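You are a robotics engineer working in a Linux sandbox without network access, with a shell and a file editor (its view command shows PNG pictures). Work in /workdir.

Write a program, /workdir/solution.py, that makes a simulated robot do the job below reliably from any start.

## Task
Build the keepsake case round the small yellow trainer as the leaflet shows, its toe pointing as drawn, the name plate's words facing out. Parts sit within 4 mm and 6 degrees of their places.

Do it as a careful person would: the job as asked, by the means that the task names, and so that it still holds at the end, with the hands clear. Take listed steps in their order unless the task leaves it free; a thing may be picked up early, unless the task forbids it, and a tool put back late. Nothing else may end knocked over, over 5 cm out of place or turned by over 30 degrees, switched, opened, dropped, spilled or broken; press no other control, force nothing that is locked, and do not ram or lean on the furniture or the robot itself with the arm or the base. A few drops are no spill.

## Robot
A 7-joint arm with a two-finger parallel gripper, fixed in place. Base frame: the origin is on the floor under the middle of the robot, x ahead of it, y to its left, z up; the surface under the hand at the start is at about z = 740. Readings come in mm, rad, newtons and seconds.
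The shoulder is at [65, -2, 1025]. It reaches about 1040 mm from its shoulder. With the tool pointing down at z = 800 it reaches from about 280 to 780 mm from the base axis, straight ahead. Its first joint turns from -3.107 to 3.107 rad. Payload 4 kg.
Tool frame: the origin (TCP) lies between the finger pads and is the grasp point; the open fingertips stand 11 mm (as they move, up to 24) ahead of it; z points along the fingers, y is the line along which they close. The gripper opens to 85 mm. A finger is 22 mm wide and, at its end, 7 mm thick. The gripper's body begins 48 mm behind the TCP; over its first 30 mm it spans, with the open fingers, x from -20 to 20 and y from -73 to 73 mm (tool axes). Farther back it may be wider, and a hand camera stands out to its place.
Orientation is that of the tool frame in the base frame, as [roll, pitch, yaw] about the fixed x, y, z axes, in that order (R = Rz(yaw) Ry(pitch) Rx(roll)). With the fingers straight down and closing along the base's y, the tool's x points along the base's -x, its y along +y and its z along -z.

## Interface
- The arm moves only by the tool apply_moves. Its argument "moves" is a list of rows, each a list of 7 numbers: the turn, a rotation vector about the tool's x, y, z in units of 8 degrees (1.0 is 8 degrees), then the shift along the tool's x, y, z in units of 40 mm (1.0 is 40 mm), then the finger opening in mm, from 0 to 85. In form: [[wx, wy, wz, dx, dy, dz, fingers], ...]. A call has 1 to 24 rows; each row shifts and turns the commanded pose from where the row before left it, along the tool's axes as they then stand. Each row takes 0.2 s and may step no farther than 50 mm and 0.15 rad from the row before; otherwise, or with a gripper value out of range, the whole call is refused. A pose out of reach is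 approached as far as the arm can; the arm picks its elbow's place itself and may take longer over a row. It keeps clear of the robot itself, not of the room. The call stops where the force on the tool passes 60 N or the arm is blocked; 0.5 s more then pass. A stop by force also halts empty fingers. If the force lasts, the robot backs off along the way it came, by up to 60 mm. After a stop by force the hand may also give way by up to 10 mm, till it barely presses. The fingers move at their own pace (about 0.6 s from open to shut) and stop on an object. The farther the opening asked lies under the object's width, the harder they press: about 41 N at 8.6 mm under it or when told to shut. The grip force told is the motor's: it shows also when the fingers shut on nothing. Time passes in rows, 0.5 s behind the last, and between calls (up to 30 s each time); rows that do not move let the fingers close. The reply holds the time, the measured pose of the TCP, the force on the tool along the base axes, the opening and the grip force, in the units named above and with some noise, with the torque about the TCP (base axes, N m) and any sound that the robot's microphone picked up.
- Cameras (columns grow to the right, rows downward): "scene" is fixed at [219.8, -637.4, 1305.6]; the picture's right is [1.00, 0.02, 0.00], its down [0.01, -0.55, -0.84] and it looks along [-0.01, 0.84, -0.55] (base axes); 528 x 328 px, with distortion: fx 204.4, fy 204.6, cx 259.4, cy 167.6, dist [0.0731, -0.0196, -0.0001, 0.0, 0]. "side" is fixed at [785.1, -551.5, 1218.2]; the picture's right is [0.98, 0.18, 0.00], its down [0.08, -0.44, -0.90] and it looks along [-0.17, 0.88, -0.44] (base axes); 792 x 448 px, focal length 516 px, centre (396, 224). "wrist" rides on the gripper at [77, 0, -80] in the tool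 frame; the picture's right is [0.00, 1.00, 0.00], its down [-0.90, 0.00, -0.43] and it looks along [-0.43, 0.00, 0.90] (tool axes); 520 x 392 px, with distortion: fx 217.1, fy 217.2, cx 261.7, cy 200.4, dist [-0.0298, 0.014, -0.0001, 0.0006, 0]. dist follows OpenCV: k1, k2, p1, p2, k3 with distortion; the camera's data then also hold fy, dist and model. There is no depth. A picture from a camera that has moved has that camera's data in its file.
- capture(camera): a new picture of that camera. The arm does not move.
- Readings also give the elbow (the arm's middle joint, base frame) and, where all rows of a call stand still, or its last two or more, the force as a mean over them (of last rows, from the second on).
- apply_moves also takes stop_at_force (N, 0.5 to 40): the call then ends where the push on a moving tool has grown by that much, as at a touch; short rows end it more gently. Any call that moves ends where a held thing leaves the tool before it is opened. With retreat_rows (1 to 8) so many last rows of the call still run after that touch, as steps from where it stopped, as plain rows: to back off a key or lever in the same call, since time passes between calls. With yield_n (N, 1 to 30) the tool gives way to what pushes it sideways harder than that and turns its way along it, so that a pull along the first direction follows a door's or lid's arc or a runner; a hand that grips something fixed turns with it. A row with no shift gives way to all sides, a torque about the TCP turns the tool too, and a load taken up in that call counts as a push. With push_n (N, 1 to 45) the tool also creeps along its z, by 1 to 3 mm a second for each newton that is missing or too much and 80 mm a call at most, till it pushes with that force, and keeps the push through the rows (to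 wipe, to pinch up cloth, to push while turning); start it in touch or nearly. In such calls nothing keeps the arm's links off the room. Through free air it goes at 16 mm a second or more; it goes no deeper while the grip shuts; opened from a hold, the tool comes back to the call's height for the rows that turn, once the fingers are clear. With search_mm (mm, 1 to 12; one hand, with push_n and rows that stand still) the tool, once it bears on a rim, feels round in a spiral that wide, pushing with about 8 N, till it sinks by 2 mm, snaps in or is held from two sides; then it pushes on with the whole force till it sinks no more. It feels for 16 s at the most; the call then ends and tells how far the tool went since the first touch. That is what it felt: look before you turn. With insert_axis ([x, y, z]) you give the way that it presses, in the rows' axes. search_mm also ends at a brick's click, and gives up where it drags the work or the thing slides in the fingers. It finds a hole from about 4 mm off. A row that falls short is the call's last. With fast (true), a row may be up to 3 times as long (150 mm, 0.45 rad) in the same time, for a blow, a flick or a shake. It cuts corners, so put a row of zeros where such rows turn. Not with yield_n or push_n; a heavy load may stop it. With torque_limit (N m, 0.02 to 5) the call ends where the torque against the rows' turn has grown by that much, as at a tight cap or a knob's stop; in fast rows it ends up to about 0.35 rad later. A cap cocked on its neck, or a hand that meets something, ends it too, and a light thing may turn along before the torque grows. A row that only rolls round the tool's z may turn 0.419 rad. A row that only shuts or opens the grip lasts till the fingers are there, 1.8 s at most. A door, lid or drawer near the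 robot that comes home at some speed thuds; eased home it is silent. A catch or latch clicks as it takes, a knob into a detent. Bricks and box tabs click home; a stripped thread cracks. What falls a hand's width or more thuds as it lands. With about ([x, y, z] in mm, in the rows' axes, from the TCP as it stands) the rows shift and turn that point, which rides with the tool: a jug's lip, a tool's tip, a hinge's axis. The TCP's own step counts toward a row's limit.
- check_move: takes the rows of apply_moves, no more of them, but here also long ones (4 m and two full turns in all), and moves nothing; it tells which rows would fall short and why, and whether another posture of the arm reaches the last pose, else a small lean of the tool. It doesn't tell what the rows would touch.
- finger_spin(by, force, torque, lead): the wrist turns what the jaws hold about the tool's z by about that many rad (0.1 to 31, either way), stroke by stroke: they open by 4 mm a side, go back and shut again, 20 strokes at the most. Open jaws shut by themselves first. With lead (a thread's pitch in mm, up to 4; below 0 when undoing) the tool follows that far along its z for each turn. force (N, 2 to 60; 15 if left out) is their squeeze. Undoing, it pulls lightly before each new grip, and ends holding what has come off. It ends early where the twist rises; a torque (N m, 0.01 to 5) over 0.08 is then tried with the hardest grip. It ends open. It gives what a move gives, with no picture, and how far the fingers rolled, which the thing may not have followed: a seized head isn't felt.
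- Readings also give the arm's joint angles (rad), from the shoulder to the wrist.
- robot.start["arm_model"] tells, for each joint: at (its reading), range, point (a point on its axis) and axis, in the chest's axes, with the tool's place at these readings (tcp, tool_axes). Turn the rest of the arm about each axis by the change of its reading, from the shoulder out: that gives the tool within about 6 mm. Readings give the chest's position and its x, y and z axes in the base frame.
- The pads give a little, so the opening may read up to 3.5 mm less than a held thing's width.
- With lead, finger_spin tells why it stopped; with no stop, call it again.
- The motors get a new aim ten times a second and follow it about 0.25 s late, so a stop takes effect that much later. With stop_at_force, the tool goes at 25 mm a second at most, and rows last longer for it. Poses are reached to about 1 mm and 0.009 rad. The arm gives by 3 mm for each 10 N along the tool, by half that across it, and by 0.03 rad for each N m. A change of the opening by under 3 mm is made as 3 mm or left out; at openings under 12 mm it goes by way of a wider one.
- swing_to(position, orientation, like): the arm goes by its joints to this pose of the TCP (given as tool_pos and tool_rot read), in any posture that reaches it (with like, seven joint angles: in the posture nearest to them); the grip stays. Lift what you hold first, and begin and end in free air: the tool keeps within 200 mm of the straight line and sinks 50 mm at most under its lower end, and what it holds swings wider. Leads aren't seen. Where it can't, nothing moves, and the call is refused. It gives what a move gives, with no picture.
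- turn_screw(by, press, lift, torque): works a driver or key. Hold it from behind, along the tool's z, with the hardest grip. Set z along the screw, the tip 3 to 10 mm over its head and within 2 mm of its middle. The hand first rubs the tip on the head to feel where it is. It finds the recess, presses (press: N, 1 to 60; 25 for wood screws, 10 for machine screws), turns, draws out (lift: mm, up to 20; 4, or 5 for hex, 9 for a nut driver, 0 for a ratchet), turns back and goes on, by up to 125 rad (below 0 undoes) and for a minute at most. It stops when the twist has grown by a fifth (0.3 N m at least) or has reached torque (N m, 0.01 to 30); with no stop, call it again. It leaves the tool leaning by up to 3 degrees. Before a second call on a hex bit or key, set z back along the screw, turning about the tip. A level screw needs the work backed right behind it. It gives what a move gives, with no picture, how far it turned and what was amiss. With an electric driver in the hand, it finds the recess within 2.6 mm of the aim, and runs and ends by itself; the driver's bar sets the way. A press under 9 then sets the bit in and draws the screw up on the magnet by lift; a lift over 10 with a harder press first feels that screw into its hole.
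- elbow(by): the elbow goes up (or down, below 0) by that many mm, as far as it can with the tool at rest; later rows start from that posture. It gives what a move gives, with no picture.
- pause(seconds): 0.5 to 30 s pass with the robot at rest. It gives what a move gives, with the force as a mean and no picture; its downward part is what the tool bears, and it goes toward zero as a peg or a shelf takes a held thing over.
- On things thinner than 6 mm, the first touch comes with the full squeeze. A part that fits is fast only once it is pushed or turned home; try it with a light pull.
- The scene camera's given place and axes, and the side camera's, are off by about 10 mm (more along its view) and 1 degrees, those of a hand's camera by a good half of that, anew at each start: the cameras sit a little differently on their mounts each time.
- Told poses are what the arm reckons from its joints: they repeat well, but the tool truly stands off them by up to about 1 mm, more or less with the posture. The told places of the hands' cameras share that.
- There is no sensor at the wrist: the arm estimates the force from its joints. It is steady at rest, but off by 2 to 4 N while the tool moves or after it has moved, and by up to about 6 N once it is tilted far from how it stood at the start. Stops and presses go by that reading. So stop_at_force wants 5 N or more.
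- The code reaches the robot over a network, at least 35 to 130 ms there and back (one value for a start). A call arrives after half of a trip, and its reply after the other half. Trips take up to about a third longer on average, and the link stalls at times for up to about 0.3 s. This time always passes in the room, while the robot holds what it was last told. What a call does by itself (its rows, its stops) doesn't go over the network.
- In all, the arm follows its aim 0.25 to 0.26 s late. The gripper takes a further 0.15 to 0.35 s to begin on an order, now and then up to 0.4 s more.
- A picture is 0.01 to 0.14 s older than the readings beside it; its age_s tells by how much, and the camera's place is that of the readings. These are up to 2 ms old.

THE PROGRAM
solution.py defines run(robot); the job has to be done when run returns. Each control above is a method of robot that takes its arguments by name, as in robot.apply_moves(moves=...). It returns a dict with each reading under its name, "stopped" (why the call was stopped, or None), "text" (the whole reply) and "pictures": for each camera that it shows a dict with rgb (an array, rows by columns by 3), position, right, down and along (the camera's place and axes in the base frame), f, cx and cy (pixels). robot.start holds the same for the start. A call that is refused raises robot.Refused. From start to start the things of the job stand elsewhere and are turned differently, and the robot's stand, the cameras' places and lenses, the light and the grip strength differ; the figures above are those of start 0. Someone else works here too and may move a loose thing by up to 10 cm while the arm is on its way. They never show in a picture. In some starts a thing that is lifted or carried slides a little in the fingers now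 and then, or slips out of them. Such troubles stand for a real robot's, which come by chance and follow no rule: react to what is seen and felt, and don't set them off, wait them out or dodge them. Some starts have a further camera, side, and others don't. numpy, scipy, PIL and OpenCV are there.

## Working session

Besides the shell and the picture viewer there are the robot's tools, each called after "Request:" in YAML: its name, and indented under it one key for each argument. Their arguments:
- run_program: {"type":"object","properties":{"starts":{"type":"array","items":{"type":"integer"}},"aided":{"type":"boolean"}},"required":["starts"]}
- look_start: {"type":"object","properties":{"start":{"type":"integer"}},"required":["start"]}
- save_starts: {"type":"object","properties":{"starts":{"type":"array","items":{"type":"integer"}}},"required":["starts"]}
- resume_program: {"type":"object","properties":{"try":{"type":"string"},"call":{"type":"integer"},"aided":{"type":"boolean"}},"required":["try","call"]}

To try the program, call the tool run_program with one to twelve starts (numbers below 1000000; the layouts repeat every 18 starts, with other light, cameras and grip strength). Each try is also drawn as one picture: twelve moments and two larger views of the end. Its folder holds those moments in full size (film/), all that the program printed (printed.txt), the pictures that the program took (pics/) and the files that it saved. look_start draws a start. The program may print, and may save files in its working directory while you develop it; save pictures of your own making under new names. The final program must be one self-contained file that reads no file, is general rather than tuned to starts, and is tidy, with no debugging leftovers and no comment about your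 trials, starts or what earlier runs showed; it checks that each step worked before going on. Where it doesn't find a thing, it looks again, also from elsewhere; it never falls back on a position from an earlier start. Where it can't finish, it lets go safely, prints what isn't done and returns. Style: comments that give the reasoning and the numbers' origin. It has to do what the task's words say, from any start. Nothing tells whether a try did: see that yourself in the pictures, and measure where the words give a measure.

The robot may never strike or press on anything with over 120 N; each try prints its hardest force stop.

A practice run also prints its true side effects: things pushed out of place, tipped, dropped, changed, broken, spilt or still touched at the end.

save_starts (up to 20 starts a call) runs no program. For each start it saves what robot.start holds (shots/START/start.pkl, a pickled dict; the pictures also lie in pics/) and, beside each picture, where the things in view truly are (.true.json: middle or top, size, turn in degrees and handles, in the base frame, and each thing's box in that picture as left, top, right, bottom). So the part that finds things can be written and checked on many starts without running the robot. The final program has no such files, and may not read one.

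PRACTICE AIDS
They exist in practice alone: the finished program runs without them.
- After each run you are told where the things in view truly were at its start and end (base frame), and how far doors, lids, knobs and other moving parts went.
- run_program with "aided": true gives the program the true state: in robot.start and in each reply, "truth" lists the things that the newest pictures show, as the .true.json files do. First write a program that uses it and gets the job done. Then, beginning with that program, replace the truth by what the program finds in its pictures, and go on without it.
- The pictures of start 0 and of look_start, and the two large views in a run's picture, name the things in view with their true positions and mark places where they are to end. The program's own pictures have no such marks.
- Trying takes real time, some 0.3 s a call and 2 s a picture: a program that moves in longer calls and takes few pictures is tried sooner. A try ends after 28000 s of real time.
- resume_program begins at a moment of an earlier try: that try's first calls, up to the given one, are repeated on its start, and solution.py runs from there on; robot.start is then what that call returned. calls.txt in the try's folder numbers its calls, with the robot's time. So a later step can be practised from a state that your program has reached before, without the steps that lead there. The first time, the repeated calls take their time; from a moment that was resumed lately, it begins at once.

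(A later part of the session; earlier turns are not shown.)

View /tmp/m.png

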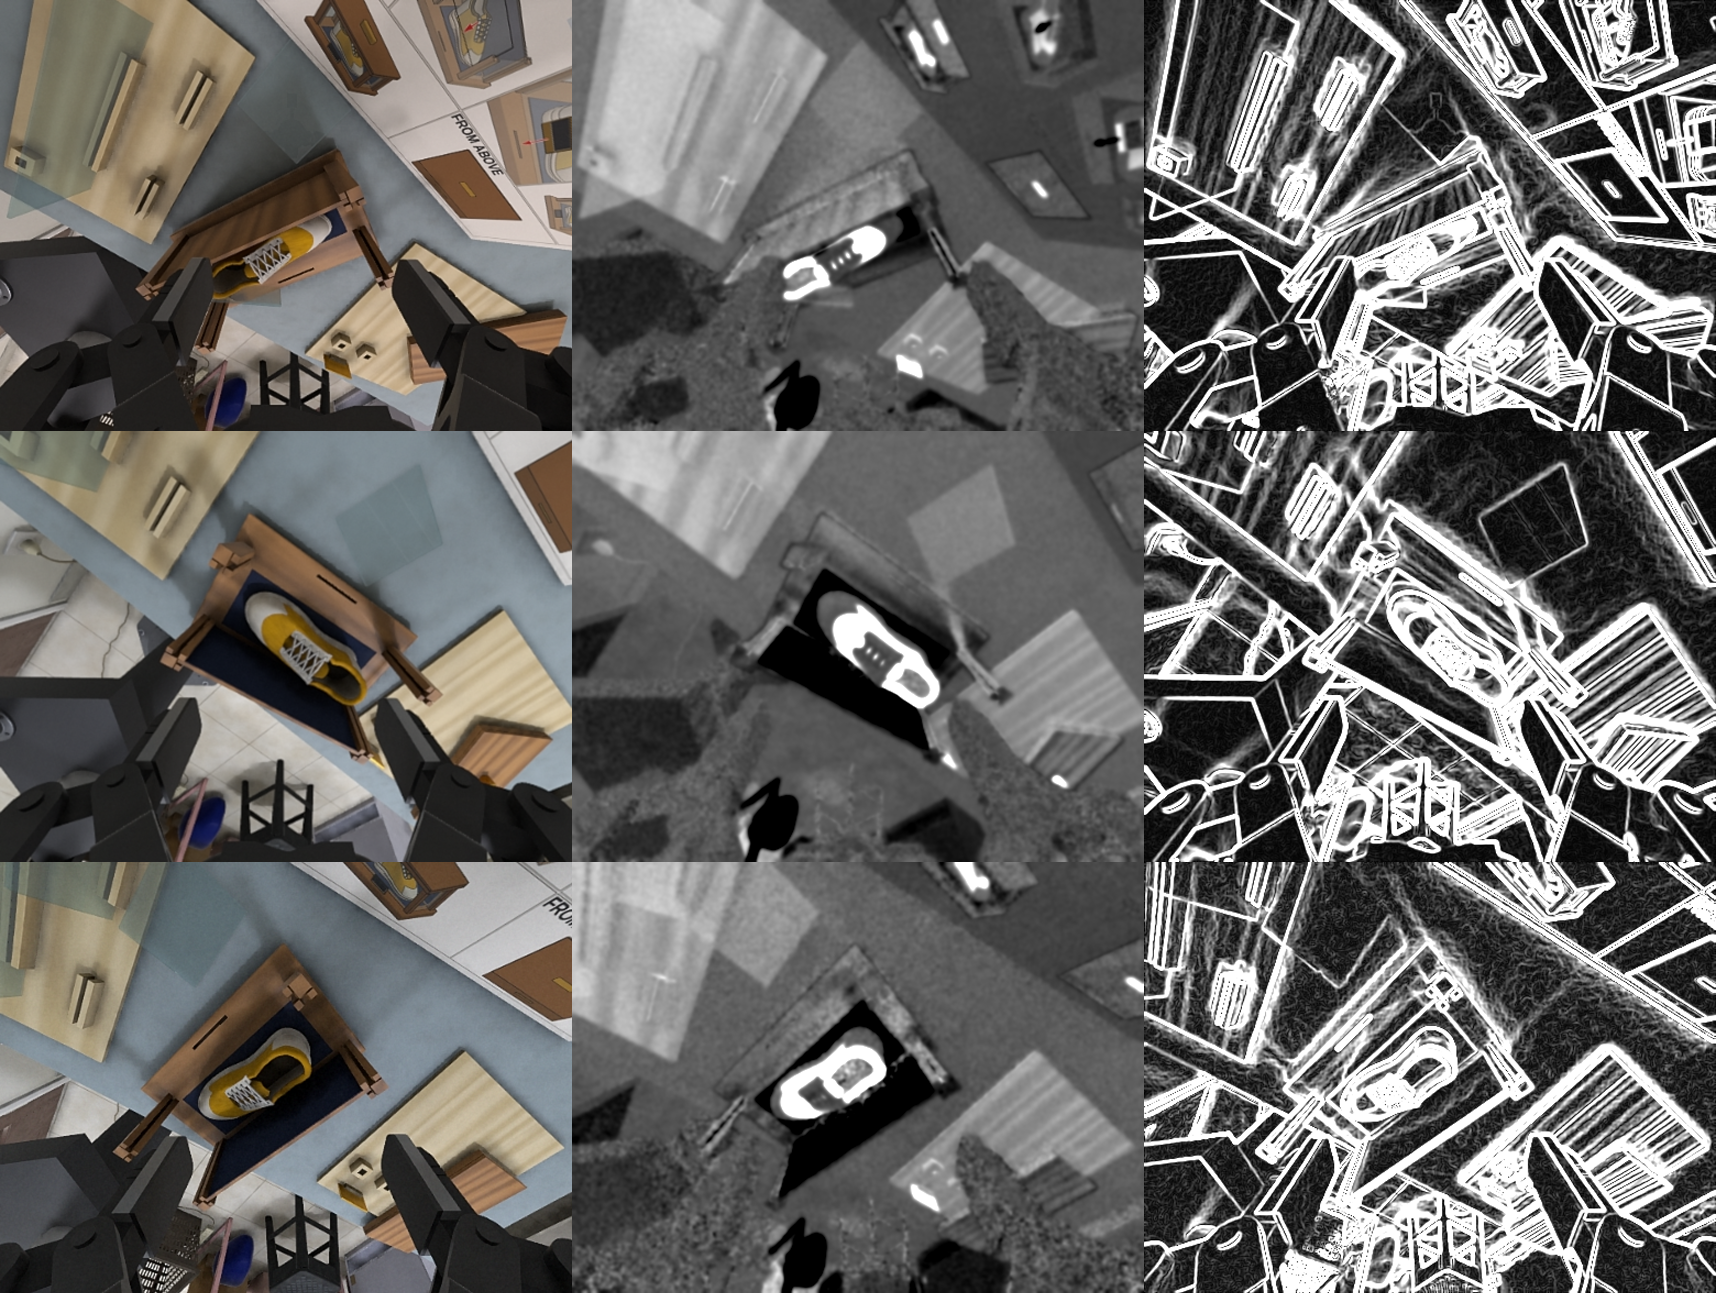

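```bash
cd /workdir; wc -l src/*.py dev/*; cat src/a_geom.py src/b_arm.py src/c_see.py src/d_search.py
```

```text
    144 src/a_geom.py
    148 src/b_arm.py
     57 src/c_see.py
     76 src/d_search.py
    130 src/e_fit.py
    227 src/f_things.py
    246 src/g_bench.py
    306 src/h_job.py
      1 dev/Ms.pkl
      2 dev/Ms2.pkl
     11 dev/cal0.py
     46 dev/cal1.py
     18 dev/drop.py
      3 dev/ed.py
     25 dev/exp_drop.py
     43 dev/exp_mech.py
      3 dev/lg.sh
     22 dev/load5.py
      0 dev/m1.pkl
      2 dev/mk.sh
     14 dev/mont.py
     64 dev/motion.py
     46 dev/off.py
     26 dev/plan.py
     21 dev/shoe3d.py
  21249 dev/shoeC.pkl
      9 dev/slides.py
     13 dev/t.py
     56 dev/tail.py
     42 dev/vis0.py
     28 dev/vw.py
  23078 total
"""Build the keepsake case round the trainer, in the leaflet's order.

Units are mm and degrees; a pose is a 4x4 matrix in the robot's base frame.
"""
import copy
import itertools

import cv2
import numpy as np
from scipy.ndimage import maximum_filter
from scipy.spatial.transform import Rotation


class Trouble(Exception):
    """A step didn't work; the text says what was seen or felt."""


# --------------------------------------------------------------------------- poses

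def shift(x=0.0, y=0.0, z=0.0):
    pose = np.eye(4)
    pose[:3, 3] = x, y, z
    return pose


def turn(x=0.0, y=0.0, z=0.0):
    """The turn by a rotation vector in degrees."""
    pose = np.eye(4)
    pose[:3, :3] = cv2.Rodrigues(np.radians([x, y, z]))[0]
    return pose


def step(six):
    """A shift (mm) followed by a turn (degrees)."""
    return shift(*six[:3]) @ turn(*six[3:])


def six_of(pose):
    """The inverse of step()."""
    return np.r_[pose[:3, 3], Rotation.from_matrix(pose[:3, :3]).as_rotvec(degrees=True)]


def inv(pose):
    return np.linalg.inv(pose)


def carry(pose, points):
    return np.asarray(points, float) @ pose[:3, :3].T + pose[:3, 3]


def yaw_of(pose):
    return np.degrees(np.arctan2(pose[1, 0], pose[0, 0]))


def wrap(angle):
    return (angle + 180.0) % 360.0 - 180.0


def pointing_down(heading, lean=0.0):
    """The tool with its camera's side (x) towards `heading`.

    A lean above 0 tips the fingers away from that side and lowers the camera.
    """
    return turn(z=heading) @ turn(x=180) @ turn(y=-lean)


# --------------------------------------------------------------------------- boxes

class Boxes:
    """Solids as boxes: middles (n, 3), axes (n, 3, 3, in columns) and half sizes (n, 3)."""

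    def __init__(self, middle=(), axes=(), half=()):
        self.middle = np.reshape(middle, (-1, 3))
        self.axes = np.reshape(axes, (-1, 3, 3))
        self.half = np.reshape(half, (-1, 3))

    @staticmethod
    def of(*spans):
        """Boxes from (x0, x1, y0, y1, z0, z1)."""
        ends = np.array(spans, float).reshape(-1, 3, 2)
        return Boxes(ends.mean(2), [np.eye(3)] * len(ends), np.ptp(ends, axis=2) / 2)

    def at(self, pose):
        return Boxes(carry(pose, self.middle), pose[:3, :3] @ self.axes, self.half)

    def __add__(self, other):
        return Boxes(np.r_[self.middle, other.middle], np.r_[self.axes, other.axes],
                     np.r_[self.half, other.half])

    @property
    def heights(self):
        """The lowest and the highest z."""
        reach = (np.abs(self.axes[:, 2]) * self.half).sum(1)
        return (self.middle[:, 2] - reach).min(), (self.middle[:, 2] + reach).max()

    def gap(self, other, far=60.0):
        """The least gap to other boxes, up to `far`, by separating axes (never too wide)."""
        apart = other.middle[None] - self.middle[:, None]
        sizes = np.linalg.norm(self.half, axis=1)[:, None] + np.linalg.norm(other.half, axis=1)
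        i, j = np.nonzero(np.linalg.norm(apart, axis=2) < sizes + far)
        if not len(i):
            return far
        a, b = self.axes[i].transpose(0, 2, 1), other.axes[j].transpose(0, 2, 1)
        ways = np.concatenate([a, b, np.cross(a[:, :, None], b[:, None]).reshape(-1, 9, 3)], 1)
        length = np.linalg.norm(ways, axis=2)
        gaps = (np.abs(np.einsum('nwk,nk->nw', ways, apart[i, j]))
                - np.einsum('nwa,na->nw', np.abs(ways @ self.axes[i]), self.half[i])
                - np.einsum('nwa,na->nw', np.abs(ways @ other.axes[j]), other.half[j]))
        gaps = np.where(length > 1e-3, gaps / np.maximum(length, 1e-3), -np.inf)
        return min(far, gaps.max(1).min())

    def hide(self, eye, points, slack=0.7):
        """Which points lie behind a box, seen from `eye`; the boxes are shrunk by `slack`."""
        start = np.einsum('bk,bka->ba', eye - self.middle, self.axes)[:, None]
        way = np.einsum('pk,bka->bpa', points - eye, self.axes)
        way = np.where(np.abs(way) < 1e-9, 1e-9, way)
        half = np.maximum(self.half - slack, 0.2)[:, None]
        one, two = (-half - start) / way, (half - start) / way
        enter, leave = np.minimum(one, two).max(2), np.maximum(one, two).min(2)
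        return ((enter < leave) & (enter < 1) & (leave > 0)).any(0)


def fingertip(opening):
    """How far the tips stand ahead of the TCP: 24 mm shut and 11 mm open, along an arc."""
    return 24.0 - 13.0 * (opening / 85.0) ** 2


def fingers(opening):
    """The fingers, their links and the palm in the tool frame, measured in pictures of them."""
    tip, pad = fingertip(opening), opening / 2
    wide = max(62.0, pad + 31)
    spans = [(-20, 20, -wide, wide, -100, -48)]
    for side in (-1, 1):
        spans += [(-11, 11, side * pad, side * (pad + 7.5), tip - 20, tip),
                  (-11, 11, side * pad, side * (pad + 14), tip - 38, tip - 20),
                  (-20, 20, side * (pad + 3), side * (pad + 31), -62, tip - 38)]
    return Boxes.of(*spans)


def hand(opening):
    """The fingers with what is behind them: the wrist, its plug and the camera."""
    return fingers(opening) + Boxes.of((-42, 42, -42, 42, -350, -95), (-53, -28, -18, 18, -120, -80),
                                       (35, 98, -24, 24, -160, -80))


# --------------------------------------------------------------------------- the arm

class Arm:
    """Moves the tool, and keeps the commanded pose (`aim`) that rows are relative to."""

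    # The wrist joint lies 309.5 mm behind the TCP. The arm holds it 265 (folded) to 735 mm
    # (stretched) from the shoulder. The last joint ends at 3.05 rad; beyond 2.45 the arm starts
    # to swing its elbow.
    WRIST, FOLD, STRETCH, ROLL = 309.5, 272.0, 728.0, 2.45

    def __init__(self, robot):
        self.robot = robot
        self.reading = robot.start
        self.aim = self.pose
        self.opening = 85.0
        model = robot.start['arm_model']
        chest = np.array(robot.start['chest axes']).T
        self.rest = np.array(model['at'])
        self.points = np.array(model['point']) @ chest.T + robot.start['chest position']
        self.axes = np.array(model['axis']) @ chest.T
        self.axes /= np.linalg.norm(self.axes, axis=1)[:, None]
        self.rest_pose = self.pose
        self.rest_pose[:3, 3] = chest @ model['tcp'] + robot.start['chest position']
        self.shoulder = np.r_[self.points[0, :2], self.points[1, 2]]

    @property
    def pose(self):
        pose = shift(*self.reading['tool_pos'])
        pose[:3, :3] = Rotation.from_euler('xyz', self.reading['tool_rot']).as_matrix()
        return pose

    @property
    def gap(self):
        return self.reading['finger_gap']

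    @property
    def force(self):
        return np.array(self.reading['wrist_force'])

    # ---- reach

    def bearing(self, point):
        return np.degrees(np.arctan2(point[1] - self.shoulder[1], point[0] - self.shoulder[0]))

    def wrist(self, poses):
        """From the shoulder to the wrist joint, for one pose or an array of them."""
        return poses[..., :3, 3] - self.WRIST * poses[..., :3, 2] - self.shoulder

    def spare_reach(self, poses):
        """How far the wrist could still go towards the shoulder or away from it."""
        distance = np.linalg.norm(self.wrist(poses), axis=-1)
        return np.minimum(self.STRETCH - distance, distance - self.FOLD)

    def roll(self, poses):
        """About where the last joint stands (degrees) with the elbow upright."""
        wrist = self.wrist(poses)
        return wrap(np.degrees(np.arctan2(poses[..., 0, 1], -poses[..., 1, 1])
                               - np.arctan2(wrist[..., 1], wrist[..., 0])))

    def strain(self, poses, rise):
        """A cost for working at poses and up to `rise` above them; infinite beyond the limits."""
        spare = np.minimum(self.spare_reach(poses), self.spare_reach(shift(z=rise) @ poses))
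        roll = np.abs(self.roll(poses))
        cost = np.maximum(0, 30 - spare) / 8 + np.maximum(0, roll - 125) / 12 + roll / 300
        # Swinging the elbow relieves the last joint, but not when the arm is nearly straight.
        return np.where((spare < 0) | (roll > 168) | (roll > 155) & (spare < 40), np.inf, cost)

    def forward(self, joints):
        """The tool's pose at these joint angles, and its Jacobian (in m and rad)."""
        moved, points, axes = np.eye(4), [], []
        for point, axis, angle in zip(self.points, self.axes, joints - self.rest):
            points.append(carry(moved, point))
            axes.append(moved[:3, :3] @ axis)
            moved = moved @ shift(*point) @ turn(*np.degrees(axis * angle)) @ shift(*-point)
        pose = moved @ self.rest_pose
        return pose, np.hstack([np.cross(axes, pose[:3, 3] - np.array(points)) / 1000, axes]).T

    def posture(self, pose):
        """Joint angles for a pose, the elbow swung aside only as far as the last joint needs."""
        roll, free, best = np.radians(self.roll(pose)), [0, 1, 3, 4, 5, 6], None
        joints = np.array([np.radians(self.bearing(pose[:3, 3])), 0.7, 0, 1.3, 0, 1.15, roll])
        for swivel in (0.0, 0.3, 0.6, 0.9):
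            joints[2] = -swivel * np.sign(roll)
            for _ in range(40):
                now, jacobian = self.forward(joints)
                miss = np.r_[(pose[:3, 3] - now[:3, 3]) / 1000,
                             cv2.Rodrigues(pose[:3, :3] @ now[:3, :3].T)[0].ravel()]
                if np.abs(miss).max() < 1e-3:
                    break
                jacobian = jacobian[:, free]
                change = jacobian.T @ np.linalg.solve(jacobian @ jacobian.T + 1e-4 * np.eye(6), miss)
                joints[free] += change * min(1.0, 0.3 / np.abs(change).max())
                joints[3] = max(joints[3], 0.1)
            if best is None or np.abs(miss).max() < 5e-3 and abs(joints[6]) < abs(best[6]):
                best = joints.copy()
            if abs(best[6]) < self.ROLL:
                break
        return best

    # ---- moves

    def swing(self, pose, joints, halvings=3):
        """Go by the joints. A swing that is refused is halved, and an eighth of it is as good as straight."""
        try:
            self.reading = self.robot.swing_to(
                position=pose[:3, 3].tolist(), like=joints.tolist(),
                orientation=Rotation.from_matrix(pose[:3, :3]).as_euler('xyz').tolist())
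        except self.robot.Refused:
            note('refused', halvings, joints, self.reading['joint angles'])
            if not halvings:
                return self.line(pose)
            halfway = (joints + self.reading['joint angles']) / 2
            return (self.swing(self.forward(halfway)[0], halfway, halvings - 1)
                    or self.swing(pose, joints, halvings - 1))
        self.aim = self.pose if self.reading['stopped'] else pose
        return self.reading['stopped']

    def line(self, *poses, speed=100.0, **options):
        """Go straight from pose to pose at `speed` mm/s; returns why it was stopped, if it was."""
        rows, aims = [], [self.aim]
        for pose in poses:
            whole = six_of(inv(aims[-1]) @ pose)
            # A row lasts 0.2 s. Turns count as if at an arm of 170 mm, which is 3 mm a degree.
            length = max(np.linalg.norm(whole[:3]), 3 * np.linalg.norm(whole[3:]))
            count, start = max(1, int(np.ceil(length / (0.2 * speed)))), aims[-1]
            for k in range(1, count + 1):
                aims.append(start @ step(whole * k / count))
                row = six_of(inv(aims[-2]) @ aims[-1])
                rows.append([*(row[3:] / 8).tolist(), *(row[:3] / 40).tolist(), self.opening])
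        for first in range(0, len(rows), 24):
            self.reading = self.robot.apply_moves(moves=rows[first:first + 24], **options)
            if self.reading['stopped']:
                # After a stop the robot aims at the point of the way that the tool has come to.
                way = [start @ step(share * six_of(inv(start) @ end))
                       for start, end in zip(aims, aims[1:]) for share in np.arange(0, 1, 0.05)]
                self.aim = min(way, key=lambda aim, at=self.pose: np.linalg.norm(aim[:3, 3] - at[:3, 3]))
                return self.reading['stopped']
        self.aim = aims[-1]
        return None

    def fingers(self, opening):
        self.opening = float(opening)
        self.reading = self.robot.apply_moves(moves=[[0, 0, 0, 0, 0, 0, self.opening]])

    def rest_a_moment(self):
        self.reading = self.robot.pause(seconds=0.5)


# --------------------------------------------------------------------------- pictures

class View:
    """A picture of the wrist camera, with the hand as it stood."""

    def __init__(self, picture, tool, opening):
        self.rgb = picture['rgb']
        self.image = self.rgb.astype(np.float32)
        self.tool, self.opening = tool, opening
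        self.focal = np.array([picture['f'], picture.get('fy', picture['f'])])
        self.centre = np.array([picture['cx'], picture['cy']])
        self.dist = picture.get('dist', [0.0] * 5)
        self.in_front = fingers(opening).at(tool)

    def behind(self, solids):
        """The same view, knowing of more that is in the way."""
        view = copy.copy(self)
        view.in_front = self.in_front + solids
        return view

    def pixels(self, points, mount):
        """Where points (..., 3) show; `mount` is the camera's pose in the tool frame."""
        local = carry(inv(self.tool @ mount), points)
        depth = np.maximum(local[..., 2], 1.0)
        x, y = np.clip(local[..., 0] / depth, -2, 2), np.clip(local[..., 1] / depth, -2, 2)
        k1, k2, p1, p2, k3 = self.dist
        r = x * x + y * y
        gain = 1 + r * (k1 + r * (k2 + r * k3))
        bent = [x * gain + 2 * p1 * x * y + p2 * (r + 2 * x * x),
                y * gain + p1 * (r + 2 * y * y) + 2 * p2 * x * y]
        return np.stack(bent, -1) * self.focal + self.centre

    def eye(self, mount):
        return (self.tool @ mount)[:3, 3]

    def shows(self, points, mount):
        """Which points (n, 3) are in the picture and not behind the fingers."""
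        pixels = self.pixels(points, mount)
        inside = ((pixels > 3) & (pixels < np.array(self.rgb.shape[1::-1]) - 4)).all(1)
        inside[inside] = ~self.in_front.hide(self.eye(mount), points[inside], slack=-1.5)
        return inside


def told_mount(picture, tool):
    """The wrist camera's pose in the tool frame as told, which is off by up to some 12 mm."""
    camera = shift(*picture['position'])
    axes = np.column_stack([picture['right'], picture['down'], picture['along']])
    camera[:3, :3] = Rotation.from_matrix(axes).as_matrix()
    return inv(tool) @ camera


def sample(image, pixels):
    """The image's values at pixels (rows, columns, 2), between the pixel centres too."""
    return cv2.remap(image, pixels.astype(np.float32), None, cv2.INTER_CUBIC,
                     borderMode=cv2.BORDER_REPLICATE)


# --------------------------------------------------------------------------- finding by colour

# Each material's log(red/green) and log(green/blue), less those of the blue-grey table.
MATERIALS = dict(table=(0, 0), white=(0.09, 0.05), pine=(0.17, 0.24), oak=(0.37, 0.37),
                 felt=(-0.06, -0.26), yellow=(0.30, 0.75))


def chroma(view):
    logs = np.log(cv2.GaussianBlur(view.rgb, (0, 0), 0.8).astype(np.float32) + 8)
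    return logs[..., :2] - logs[..., 1:]


def table_chroma(views):
    """The light's cast: the table is the least red of the greyish things, and fills much."""
    values = np.concatenate([chroma(view)[:230:2, ::2].reshape(-1, 2) for view in views])
    values = values[np.abs(values[:, 1]) < 0.15]
    return np.median(values[values[:, 0] < np.percentile(values[:, 0], 45)], axis=0)


def materials(view, cast):
    """Each pixel's nearest material, as an index; the first ratio varies half as much."""
    values = np.minimum(chroma(view) - cast, (1.0, 0.75))[:, :, None]
    return (((values - np.array(list(MATERIALS.values()))) * (2, 1)) ** 2).sum(3).argmin(2)


def ring(x0, x1, y0, y1, z, grow=0.0, count=8):
    """Points along the sides of a level rectangle that is grown by `grow`."""
    x0, x1, y0, y1 = x0 - grow, x1 + grow, y0 - grow, y1 + grow
    along = (np.arange(count) + 0.5) / count
    return ([(x0 + (x1 - x0) * t, y, z) for t in along for y in (y0, y1)]
            + [(x, y0 + (y1 - y0) * t, z) for t in along for x in (x0, x1)])


def search(marks, views, mount, cast, middle, radius, yaws, cell):
    """The upright pose within `radius` of `middle` at which most marks show their colour.

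    Marks are groups of (materials, points of the thing). Returns the pose and the share of
    points that agree, each group counting the same and a point that isn't shown as 0.3.
    """
    extent = max(np.linalg.norm(np.array(points)[:, :2], axis=1).max() for _, points in marks)
    inner, border = int(radius / cell), int(extent / cell) + 1
    ticks = cell * np.arange(-inner - border, inner + border + 1.0)
    labels = [materials(view, cast) for view in views]

    def level(z):
        """For each material, the share of the views that show it at this height."""
        points = np.stack(np.broadcast_arrays(ticks[:, None], ticks, z), -1).reshape(-1, 3) + middle
        votes = np.zeros((len(MATERIALS), len(points)), np.float32)
        for view, label in zip(views, labels):
            shown = np.flatnonzero(view.shows(points, mount))
            column, row = np.round(view.pixels(points[shown], mount)).astype(int).T
            votes[label[row, column], shown] += 1
        return votes.reshape(-1, len(ticks), len(ticks))

    levels = {z: level(z) for z in {point[2] for _, points in marks for point in points}}
    layers = []
    for names, points in marks:
        wanted = [list(MATERIALS).index(name) for name in names.split()]
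        for z in {point[2] for point in points}:
            total = levels[z].sum(0)
            share = np.where(total > 0, levels[z][wanted].sum(0) / np.maximum(total, 1), 0.3)
            layers.append(((share / len(points) / len(marks)).astype(np.float32),
                           [point for point in points if point[2] == z]))
    size, best = 2 * inner + 1, (None, -1.0)
    for yaw in yaws:
        score = np.zeros((size, size), np.float32)
        for layer, points in layers:
            for i, j in np.round(carry(turn(z=yaw), points)[:, :2] / cell).astype(int) + border:
                score += layer[i:i + size, j:j + size]
        score = cv2.GaussianBlur(score, (0, 0), 1.0)
        i, j = np.unravel_index(score.argmax(), score.shape)
        if score[i, j] > best[1]:
            best = shift(*middle) @ shift(cell * (i - inner), cell * (j - inner)) @ turn(z=yaw), score[i, j]
    return best
```

```bash
cd /workdir; cat src/e_fit.py src/f_things.py
```

```text
# --------------------------------------------------------------------------- measuring by edges

class Trace:
    """A model's edges as points in one view, and how sharp the picture is across each."""

    PITCH = 0.25  # pixels between the samples across an edge

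    def __init__(self, view, mount, edges, solids, reach):
        lengths = np.linalg.norm(edges[:, 1] - edges[:, 0], axis=1)
        counts = np.clip(lengths / 3, 2, 24).astype(int)
        which = np.repeat(np.arange(len(edges)), counts)
        share = np.concatenate([(np.arange(count) + 1) / (count + 1) for count in counts])
        ways = (edges[:, 1] - edges[:, 0])[which]
        points = edges[which, 0] + share[:, None] * ways
        pixels = view.pixels(points, mount)
        along = view.pixels(points + ways / lengths[which, None], mount) - pixels
        scale = np.linalg.norm(along, axis=1)
        shown = view.shows(points, mount) & ~solids.hide(view.eye(mount), points) & (scale > 0.15)
        self.view, self.points, self.pixels = view, points[shown], pixels[shown]
        self.which = which[shown]
        along = along[shown] / scale[shown, None]
        self.across = np.column_stack([along[:, 1], -along[:, 0]])
        self.offsets = np.arange(-reach, reach + self.PITCH / 2, self.PITCH)
        self.strength = np.zeros((len(self.points), len(self.offsets)), np.float32)
        if shown.any():
            # The change of colour over 1.5 pixels, three lines side by side against the grain.
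            spots = np.arange(-reach - 0.75, reach + 0.75 + self.PITCH / 2, self.PITCH)
            lines = self.pixels[:, None] + spots[:, None] * self.across[:, None]
            colour = sum(sample(view.image, lines + side * along[:, None]) for side in (-1, 0, 1)) / 3
            self.strength = np.linalg.norm(colour[:, 6:] - colour[:, :-6], axis=2)

    def slopes(self, frame, mount):
        """Pixels across each edge for a unit of step() of the thing in `frame`, and of the mount."""
        moved = [self.view.pixels(carry(frame @ step(unit) @ inv(frame), self.points), mount)
                 for unit in 0.01 * np.eye(6)]
        moved += [self.view.pixels(self.points, mount @ step(unit)) for unit in 0.01 * np.eye(6)]
        return ((np.array(moved) - self.pixels) * self.across).sum(2).T / 0.01

    def nearest(self, least):
        """For each point, the offset of the best edge, nearer ones preferred, and if there is one."""
        g, rows = self.strength, np.arange(len(self.points))
        peak = (g[:, 1:-1] >= g[:, :-2]) & (g[:, 1:-1] > g[:, 2:]) & (g[:, 1:-1] > least)
        nearness = 1 / (1 + (2 * self.offsets[1:-1] / self.offsets[-1]) ** 2)
        k = (peak * np.sqrt(g[:, 1:-1]) * nearness).argmax(1) + 1
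        a, b, c = g[rows, k - 1], g[rows, k], g[rows, k + 1]
        return self.offsets[k] + self.PITCH * (a - c) / np.minimum(2 * (a - 2 * b + c), -1e-6), peak.any(1)


class Fit:
    """Moves a model until its edges lie on those in the views.

    It is free to move by step() in `frame`, about as far as the six `spread` values say (0: not
    at all). With `hunt`, every place within that many spreads is tried before it is refined.
    """

    LEAST = 9.0   # the weakest change of colour that counts as an edge; the grain makes about 4
    NOISE = 0.6   # pixels; more than an edge point's scatter, as neighbours share their errors

    def __init__(self, edges, solids, pose, others, views, mount, frame, spread,
                 hunt=0.0, reaches=(3, 2, 1.5, 1.5), mount_spread=(0,) * 6):
        self.model, self.others, self.views = (edges, solids), others, views
        self.start, self.start_mount, self.frame = pose, mount, frame
        self.spread = np.r_[spread, mount_spread].astype(float)
        self.change = np.zeros(12)
        if hunt:
            self.hunt(hunt)
        for reach in reaches:
            self.refine(reach)
        traces = self.traces(1.5)
        found = [trace.nearest(self.LEAST) for trace in traces]
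        self.hits = np.concatenate([there & (np.abs(offset) < 0.8) for offset, there in found])
        self.which = np.concatenate([trace.which for trace in traces])
        self.support = self.hits.sum() / max(len(self.hits), 12)
        # A model that is off along its length still finds its long edges, so those along its x and
        # along its y are also counted apart. Edges under 8 mm are too short to be told apart.
        spans = np.abs(edges[:, 1] - edges[:, 0])[self.which]
        groups = [self.hits[(spans.argmax(1) == way) & (spans.max(1) > 8)] for way in (0, 1)]
        self.weakest = min([self.support] + [group.mean() for group in groups if len(group) >= 10])

    @property
    def pose(self):
        return self.frame @ step(self.change[:6]) @ inv(self.frame) @ self.start

    @property
    def mount(self):
        return self.start_mount @ step(self.change[6:])

    def traces(self, reach):
        edges, solids = self.model
        return [Trace(view, self.mount, carry(self.pose, edges), solids.at(self.pose) + self.others, reach)
                for view in self.views]

    def slopes(self, traces):
        frame = self.frame @ step(self.change[:6])
        return np.concatenate([trace.slopes(frame, self.mount) for trace in traces])

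    def hunt(self, spreads):
        """Try a grid, about a pixel fine, over the three freedoms that move the edges most."""
        slopes = self.slopes(self.traces(1))
        if len(slopes) < 6:
            return
        sweep = np.sqrt((slopes ** 2).mean(0)) * self.spread * spreads
        free = [k for k in np.argsort(-sweep)[:3] if sweep[k] > 0]
        grid = np.array(list(itertools.product(*[
            np.linspace(-1, 1, 2 * int(min(sweep[k], 15)) + 3) * self.spread[k] * spreads for k in free])))
        reach = int(min(np.abs(slopes[:, free]).dot(grid[-1]).max(), 60)) + 2
        strength = np.concatenate([trace.strength for trace in self.traces(reach)])
        strength = strength / (strength + 2 * self.LEAST)   # a faint edge counts nearly like a bold one
        score = -0.002 * len(slopes) * ((grid / self.spread[free]) ** 2).sum(1)
        for slope, profile in zip(slopes[:, free], strength):
            spots = np.round((grid @ slope + reach) / Trace.PITCH).astype(int)
            score += profile[np.clip(spots, 0, len(profile) - 1)]
        self.change[free] = grid[score.argmax()]

    def refine(self, reach):
        """Least squares on the edges found within `reach` pixels, stray ones weighted down."""
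        traces = self.traces(reach)
        offsets, there = map(np.concatenate, zip(*[trace.nearest(self.LEAST) for trace in traces]))
        free = self.spread > 0
        slopes, offsets = self.slopes(traces)[there][:, free], offsets[there]
        prior, change = self.spread[free] ** -2, np.zeros(free.sum())
        for _ in range(5):
            weight = self.NOISE ** -2 / (1 + ((offsets - slopes @ change) / (reach / 3)) ** 2)
            normal = slopes.T @ (slopes * weight[:, None]) + np.diag(prior)
            change = np.linalg.solve(normal, slopes.T @ (weight * offsets) - prior * self.change[free])
        self.change[free] += change
        self.doubt = np.zeros(12)
        self.doubt[free] = np.sqrt(np.diag(np.linalg.inv(normal)))


# --------------------------------------------------------------------------- the kit

def path(*points):
    """The edges from point to point."""
    return np.array(list(zip(points, points[1:])), float)


def outline(x0, x1, y0, y1, z):
    return path((x0, y0, z), (x1, y0, z), (x1, y1, z), (x0, y1, z), (x0, y0, z))


def uprights(spots, z0, z1):
    return np.array([((x, y, z0), (x, y, z1)) for x, y in spots], float)


def box_edges(x0, x1, y0, y1, z0, z1):
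    return np.concatenate([outline(x0, x1, y0, y1, z1), outline(x0, x1, y0, y1, z0),
                           uprights(itertools.product((x0, x1), (y0, y1)), z0, z1)])


class Shape:
    """What a thing looks like and what room it takes, in its own frame.

    `spread` is how far it usually stands from where it is expected (a step() about its foot),
    `enough` the share of its edges that shows it to be there, `marks` as for search(), `twins`
    the turns that leave it looking much the same, though it isn't.
    """

    def __init__(self, edges, solids, spread, enough=0.55, marks=None, twins=(), glass=False):
        self.edges, self.solids, self.spread = np.concatenate(edges), solids, spread
        self.enough, self.marks, self.twins, self.glass = enough, marks, twins, glass
        self.foot = shift(z=solids.heights[0])


# All sizes were measured in wrist pictures of the kit. The case's frame has its origin in the
# middle of the felt on the base's top, the plate's slot towards -y. A part's is in its top.
TABLE, TRAY, FLOOR = 740.0, 749.0, 760.0   # heights of the table, both trays and the base's top
FELT, RIM, LID_TOP = (-98, 98, -40, 40), (-129.7, 129.7, -87.8, 66.5), (-128, 128, -65, 65)
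POST_HEIGHT, PEG = 102.0, 13.0
FREE = 36.0   # stands in for the depth of a place that has no rim: any touch within half of it is home
NOT_OAK = 'table white pine felt yellow'

BASE = Shape(
    [outline(*FELT, 1.3), outline(-30.5, 30.5, -78.1, -74.4, 0), outline(*RIM, 0)]
    + [outline(x - 4.8, x + 4.8, y - 4.8, y + 4.8, 0) for x in (-113, 113) for y in (-50, 50)],
    Boxes.of((*RIM, -20, 0)), (1.5, 1.5, 0.4, 0, 0, 0.5), twins=[180],
    marks=[('felt', ring(*FELT, 0, -6)), ('oak', ring(*FELT, 0, 6)),
           ('oak', ring(*RIM, 0, -6)), (NOT_OAK, ring(*RIM, -20, 8))])

# A post has grooves in its +x and +y faces, 3.8 mm wide with a mouth of 6.6 mm at the top.
GROOVES = np.concatenate([path((-3.3, 9, 0), (-3.3, 3, 0), (3.3, 3, 0), (3.3, 9, 0)),
                          path((9, -3.3, 0), (3, -3.3, 0), (3, 3.3, 0), (9, 3.3, 0)),
                          uprights([(-1.9, 9), (1.9, 9), (9, -1.9), (9, 1.9)], -POST_HEIGHT, -10)])
POST = Shape(
    [GROOVES, path((-3.3, 9, 0), (-9, 9, 0), (-9, -9, 0), (9, -9, 0), (9, -3.3, 0)),
     path((3.3, 9, 0), (9, 9, 0), (9, 3.3, 0)), box_edges(-9, 9, -9, 9, -POST_HEIGHT, 0)[4:]],
    Boxes.of((-9, 9, -9, 9, -POST_HEIGHT, 0), (-4.5, 4.5, -4.5, 4.5, -POST_HEIGHT - PEG, -POST_HEIGHT)),
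    (1.5, 1.5, 0.3, 0, 0, 1.5))

# The back wall is a 4 mm board between two such posts, its felt and grooves towards -y.
WALL_ENDS = shift(x=-113) @ turn(z=-90), shift(x=113) @ turn(z=180)
WALL_BOARD = (-104, 104, -2, 2, -POST_HEIGHT, -2)
WALL = Shape(
    [box_edges(*WALL_BOARD)[:8:2]] + [carry(end, POST.edges) for end in WALL_ENDS],
    Boxes.of(WALL_BOARD) + POST.solids.at(WALL_ENDS[0]) + POST.solids.at(WALL_ENDS[1]),
    (1.5, 1.5, 0.3, 0, 0, 0.5), twins=[180])


def slab(length, height, **more):
    """A 3 mm sheet on its edge; between the rails of its holder it leans by 2 degrees or so."""
    span = (-length / 2, length / 2, -1.5, 1.5, -height, 0)
    return Shape([box_edges(*span)], Boxes.of(span), (2, 0.4, 0.3, 1.5, 0, 0.3), **more)


SHORT_PANE, LONG_PANE = slab(90, 100, enough=0.45, glass=True), slab(216, 100, enough=0.45, glass=True)
PLATE = slab(60, 30, enough=0.65)

# The lid may lie with one side on the board, tilted by some 4 degrees.
LID = Shape(
    [outline(*LID_TOP, -20), outline(-29.5, 29.5, -6.5, 6.5, -0.7)],
    Boxes.of((*LID_TOP, -36, -20), (-30, 30, -7, 7, -20, 0)), (2, 2, 2, 2, 2, 1), enough=0.72,
    marks=[('oak', ring(*LID_TOP, -20, -7)), ('oak', ring(*LID_TOP, -20, -35)),
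           (NOT_OAK, ring(*LID_TOP, -20, 14))])

# The trainer's origin is under the middle of its sole, its toe towards +x. Its edges are the seams
# between yellow and white: the toe cap, the sole's sides, the eyelet strips and the heel patch.
TRAINER = Shape(
    [path((41, 19, 33.5), (50, 11, 34), (56, 2, 34.5), (57.5, -4, 34.5), (56, -11, 34.5),
          (50, -18, 34), (41, -24, 33.5)),
     path((-54, 22, 20), (-30, 21, 19), (-10, 22, 16), (10, 25, 14), (28, 27, 13), (45, 23, 12)),
     path((-54, -22, 20), (-30, -19, 19), (-5, -21, 15.5), (15, -26, 14), (32, -29, 13), (46, -27.5, 12))]
    + [path((-22, 13 * side, 65), (-21, 20.5 * side, 64), (0, 19.5 * side, 53), (16, 18.5 * side, 44.5),
            (22, 16 * side, 41), (23, 8 * side, 41)) for side in (-1, 1)]
    + [path((-56.5, 22 * side, 22), (-56.5, 22 * side, 47)) for side in (-1, 1)],
    Boxes.of((-80, -22, -19, 19, 0, 62), (-22, 10, -18, 18, 0, 44), (10, 70, -20, 15, 0, 30),
             (-84, -76, -8, 8, 0, 73)),
    (2, 2, 0.4, 0, 0, 1.5), twins=[180],
    marks=[('yellow', [(x, y, 36) for x in (-40, -20, 0, 20) for y in (-23, 23)] + [(34, y, 36) for y in (-14, 0, 14)]),
           ('white', [(68, y, 26) for y in (-12, 0, 12)] + [(76, 0, 26)]),
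           ('white pine', [(x, 0, 52) for x in (-10, 0, 10)]),
           ('pine table oak felt', ring(-84, 84, -32, 32, 26, 14, 4))])

# The rack holds the wall and the panes, the board the posts and the plate; the trainer stands on it.
RACK_TOP, BOARD_TOP = (-145, 145, -100, 100), (-135, 135, -150, 150)
RACK = Shape(
    [outline(*RACK_TOP, 0)],
    Boxes.of((*RACK_TOP, -9, 0), *[(x - 13, x + 13, 57, 83, 0, 16) for x in (-113, 113)],
             *[(x - half, x + half, y + 2 * side, y + 8 * side, 0, 18)
               for x, y, half in ((0, 0, 70), (-70, -70, 30), (70, -70, 30)) for side in (-1, 1)]),
    (2, 2, 0.3, 0, 0, 0.7),
    marks=[('pine white', ring(*RACK_TOP, 0, -7)), ('pine white', ring(*RACK_TOP, 0, -50)),
           ('table white oak', ring(*RACK_TOP, 0, 7))])
BOARD = Shape(
    [outline(*BOARD_TOP, 0)],
    Boxes.of((*BOARD_TOP, -9, 0), *[(x - 13, x + 13, -88, -62, 0, 16) for x in (-105, -45)],
             *[(-95, -55, -128 + 2 * side, -128 + 8 * side, 0, 9) for side in (-1, 1)]),
    (2, 2, 0.3, 0, 0, 0.7),
    marks=[('pine oak', ring(*BOARD_TOP, 0, -7)), ('pine', ring(*BOARD_TOP, 0, -25)),
           ('table white oak', ring(*BOARD_TOP, 0, 7))])

# The leaflet's origin is the middle of its foot; it leans back (+y) by 25 degrees.
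LEAFLET = Shape(
    [carry(turn(x=-25), path((-210, 0, 292), (-210, 0, 0), (210, 0, 0), (210, 0, 292)))],
    Boxes.of((-212, 212, -3, 6, 0, 295)).at(turn(x=-25)), (3, 3, 0, 0, 0, 1), enough=0.0,
    marks=[('white', [(x, 3, 6) for x in range(-200, 201, 25)]),
           ('table pine oak', [(x, -10, 6) for x in range(-200, 201, 25)]),
           ('white', [(x, 0.466 * z, z) for x in (-200, 200) for z in (30, 70)]),
           ('table pine oak', [(x, 0.466 * z, z) for x in (-224, 224) for z in (30, 70)])])


class Thing:
    """A thing and where it is: `local` is its pose on its `bearer`, which it moves with.

    A thing that stands by itself has no bearer; `level` is the height of its origin then.
    """

    def __init__(self, name, shape, level=None, marks=()):
        self.name, self.shape, self.level, self.marks = name, shape, level, list(marks)
        self.bearer = self.local = None

    @property
    def pose(self):
        return self.local if self.bearer is None else self.bearer.pose @ self.local

    def put(self, pose, bearer=None):
        self.bearer, self.local = bearer, pose if bearer is None else inv(bearer.pose) @ pose


class Part(Thing):
    """A thing that goes into the case.

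    `places` are the poses in the case that are equally right, `entry` is how deep it goes in.
    `holder` and `home` say where the kit keeps it, `sunk` how deep it stands in there.
    """

    def __init__(self, name, shape, places, entry, grips, holder=None, home=None, sunk=FREE, level=None):
        super().__init__(name, shape, level)
        self.places, self.entry, self.grips = places, entry, grips
        self.holder, self.home, self.sunk = holder, home, sunk
        self.grip = self.place = None   # as chosen by Job.plan()
        self.taken_from = None          # the pose and the bearer before it was last picked up
        self.as_gripped = None          # how it looked in the fingers before it was lifted


class Grip:
    """The tool's pose on a part, for a point of the part that is to lie 11 mm behind the tips."""

    def __init__(self, point, heading, lean, width, cost, slope=0.0):
        self.width, self.cost = width, cost
        self.pose = (shift(*point) @ turn(y=slope) @ pointing_down(heading, lean)
                     @ shift(z=11 - fingertip(width)))
        self.opening = min(width + 22, 78)

    def holds(self, gap):
        """Whether the fingers are on the part; the pads may give by 3.5 mm, empty they read under 1."""
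        return max(self.width - 3.5, 1.0) < gap < self.width + 2


def edge_grips(width, offsets):
    """From above, 25 mm down a top edge. Upright and central is best: the part can't swing then."""
    return [Grip((x, 0, -25), heading, lean, width, abs(lean) / 10 + abs(x) / 15)
            for x in offsets for heading in (0, 180) for lean in range(-40, 21, 10)]


POST_GRIPS = [Grip((0, 0, -22), heading, lean, 18, abs(lean) / 10)
              for heading in (0, 90, 180, 270) for lean in range(-40, 21, 10)]
# The case leaves no room to take the trainer by its sides, so the heel's wall is pinched. That
# wall is 7 mm thick and slopes by 7 degrees; with the pads along it, the trainer hangs level.
TRAINER_GRIPS = [Grip((-76.5, 0, 55), heading, lean, 7, abs(lean) / 8, slope=7)
                 for heading in (90, 270) for lean in range(-30, 21, 10)]
# The slot is 25 mm from the long pane, too near for the fingers' links: the plate goes by its ends.
PLATE_GRIPS = [Grip((0, y, -5), heading, lean, 60, abs(lean) / 15 + abs(y) / 6)
               for y in (0, -4) for heading in (90, 270) for lean in range(-25, 26, 5)]
# The lid's handle is taken across or by its ends, whichever lets the tool lean out to reach it.
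LID_GRIPS = [Grip((0, 0, -3 - 3 * (abs(lean) < 25)), heading, lean, width, abs(lean) / 15 + width / 60)
             for heading, width in ((0, 14), (90, 60), (180, 14), (270, 60)) for lean in range(-50, 21, 10)]


def kit():
    """The base, the trays and the leaflet; and the parts in the leaflet's order."""
    base, leaflet = Thing('base', BASE, FLOOR), Thing('leaflet', LEAFLET, TABLE)
    # What stands on a tray at the start tells which way round it is.
    rack = Thing('rack', RACK, TRAY, [('oak felt', [(x, 70, 70) for x in range(-113, 114, 28)])])
    board = Thing('board', BOARD, TRAY, [('oak', [(x, -75, z) for x in (-105, -45) for z in (50, 90)])])

    def either_way(pose):
        return [pose, pose @ turn(z=180)]

    def pane(name, shape, place, home):
        return Part(name, shape, either_way(place), POST_HEIGHT, edge_grips(3, (0, -15, 15)), rack, home, 18)

    def post(name, place, x):
        return Part(name, POST, [place], PEG, POST_GRIPS, board, shift(x, -75, 118), 16)

    parts = [
        Part('back wall', WALL, [shift(0, 50, POST_HEIGHT)], PEG, edge_grips(4, (0, -15, 15)),
             rack, shift(0, 70, 118), 16),
        post('left post', shift(-113, -50, POST_HEIGHT), -105),
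        post('right post', shift(113, -50, POST_HEIGHT) @ turn(z=90), -45),
        Part('trainer', TRAINER, [shift(0.7, 0.7, 1)], FREE, TRAINER_GRIPS, level=TRAY),
        pane('left pane', SHORT_PANE, shift(-113, 0, 100) @ turn(z=90), shift(-70, -70, 100)),
        pane('right pane', SHORT_PANE, shift(113, 0, 100) @ turn(z=90), shift(70, -70, 100)),
        pane('long pane', LONG_PANE, shift(0, -50, 100), shift(0, 0, 100)),
        Part('name plate', PLATE, [shift(0, -76.25, 22)], 8, PLATE_GRIPS, board, shift(-75, -128, 30), 9),
        Part('lid', LID, either_way(shift(z=128)), 5, LID_GRIPS, level=TRAY + 36)]
    return [base, rack, board, leaflet], parts
```

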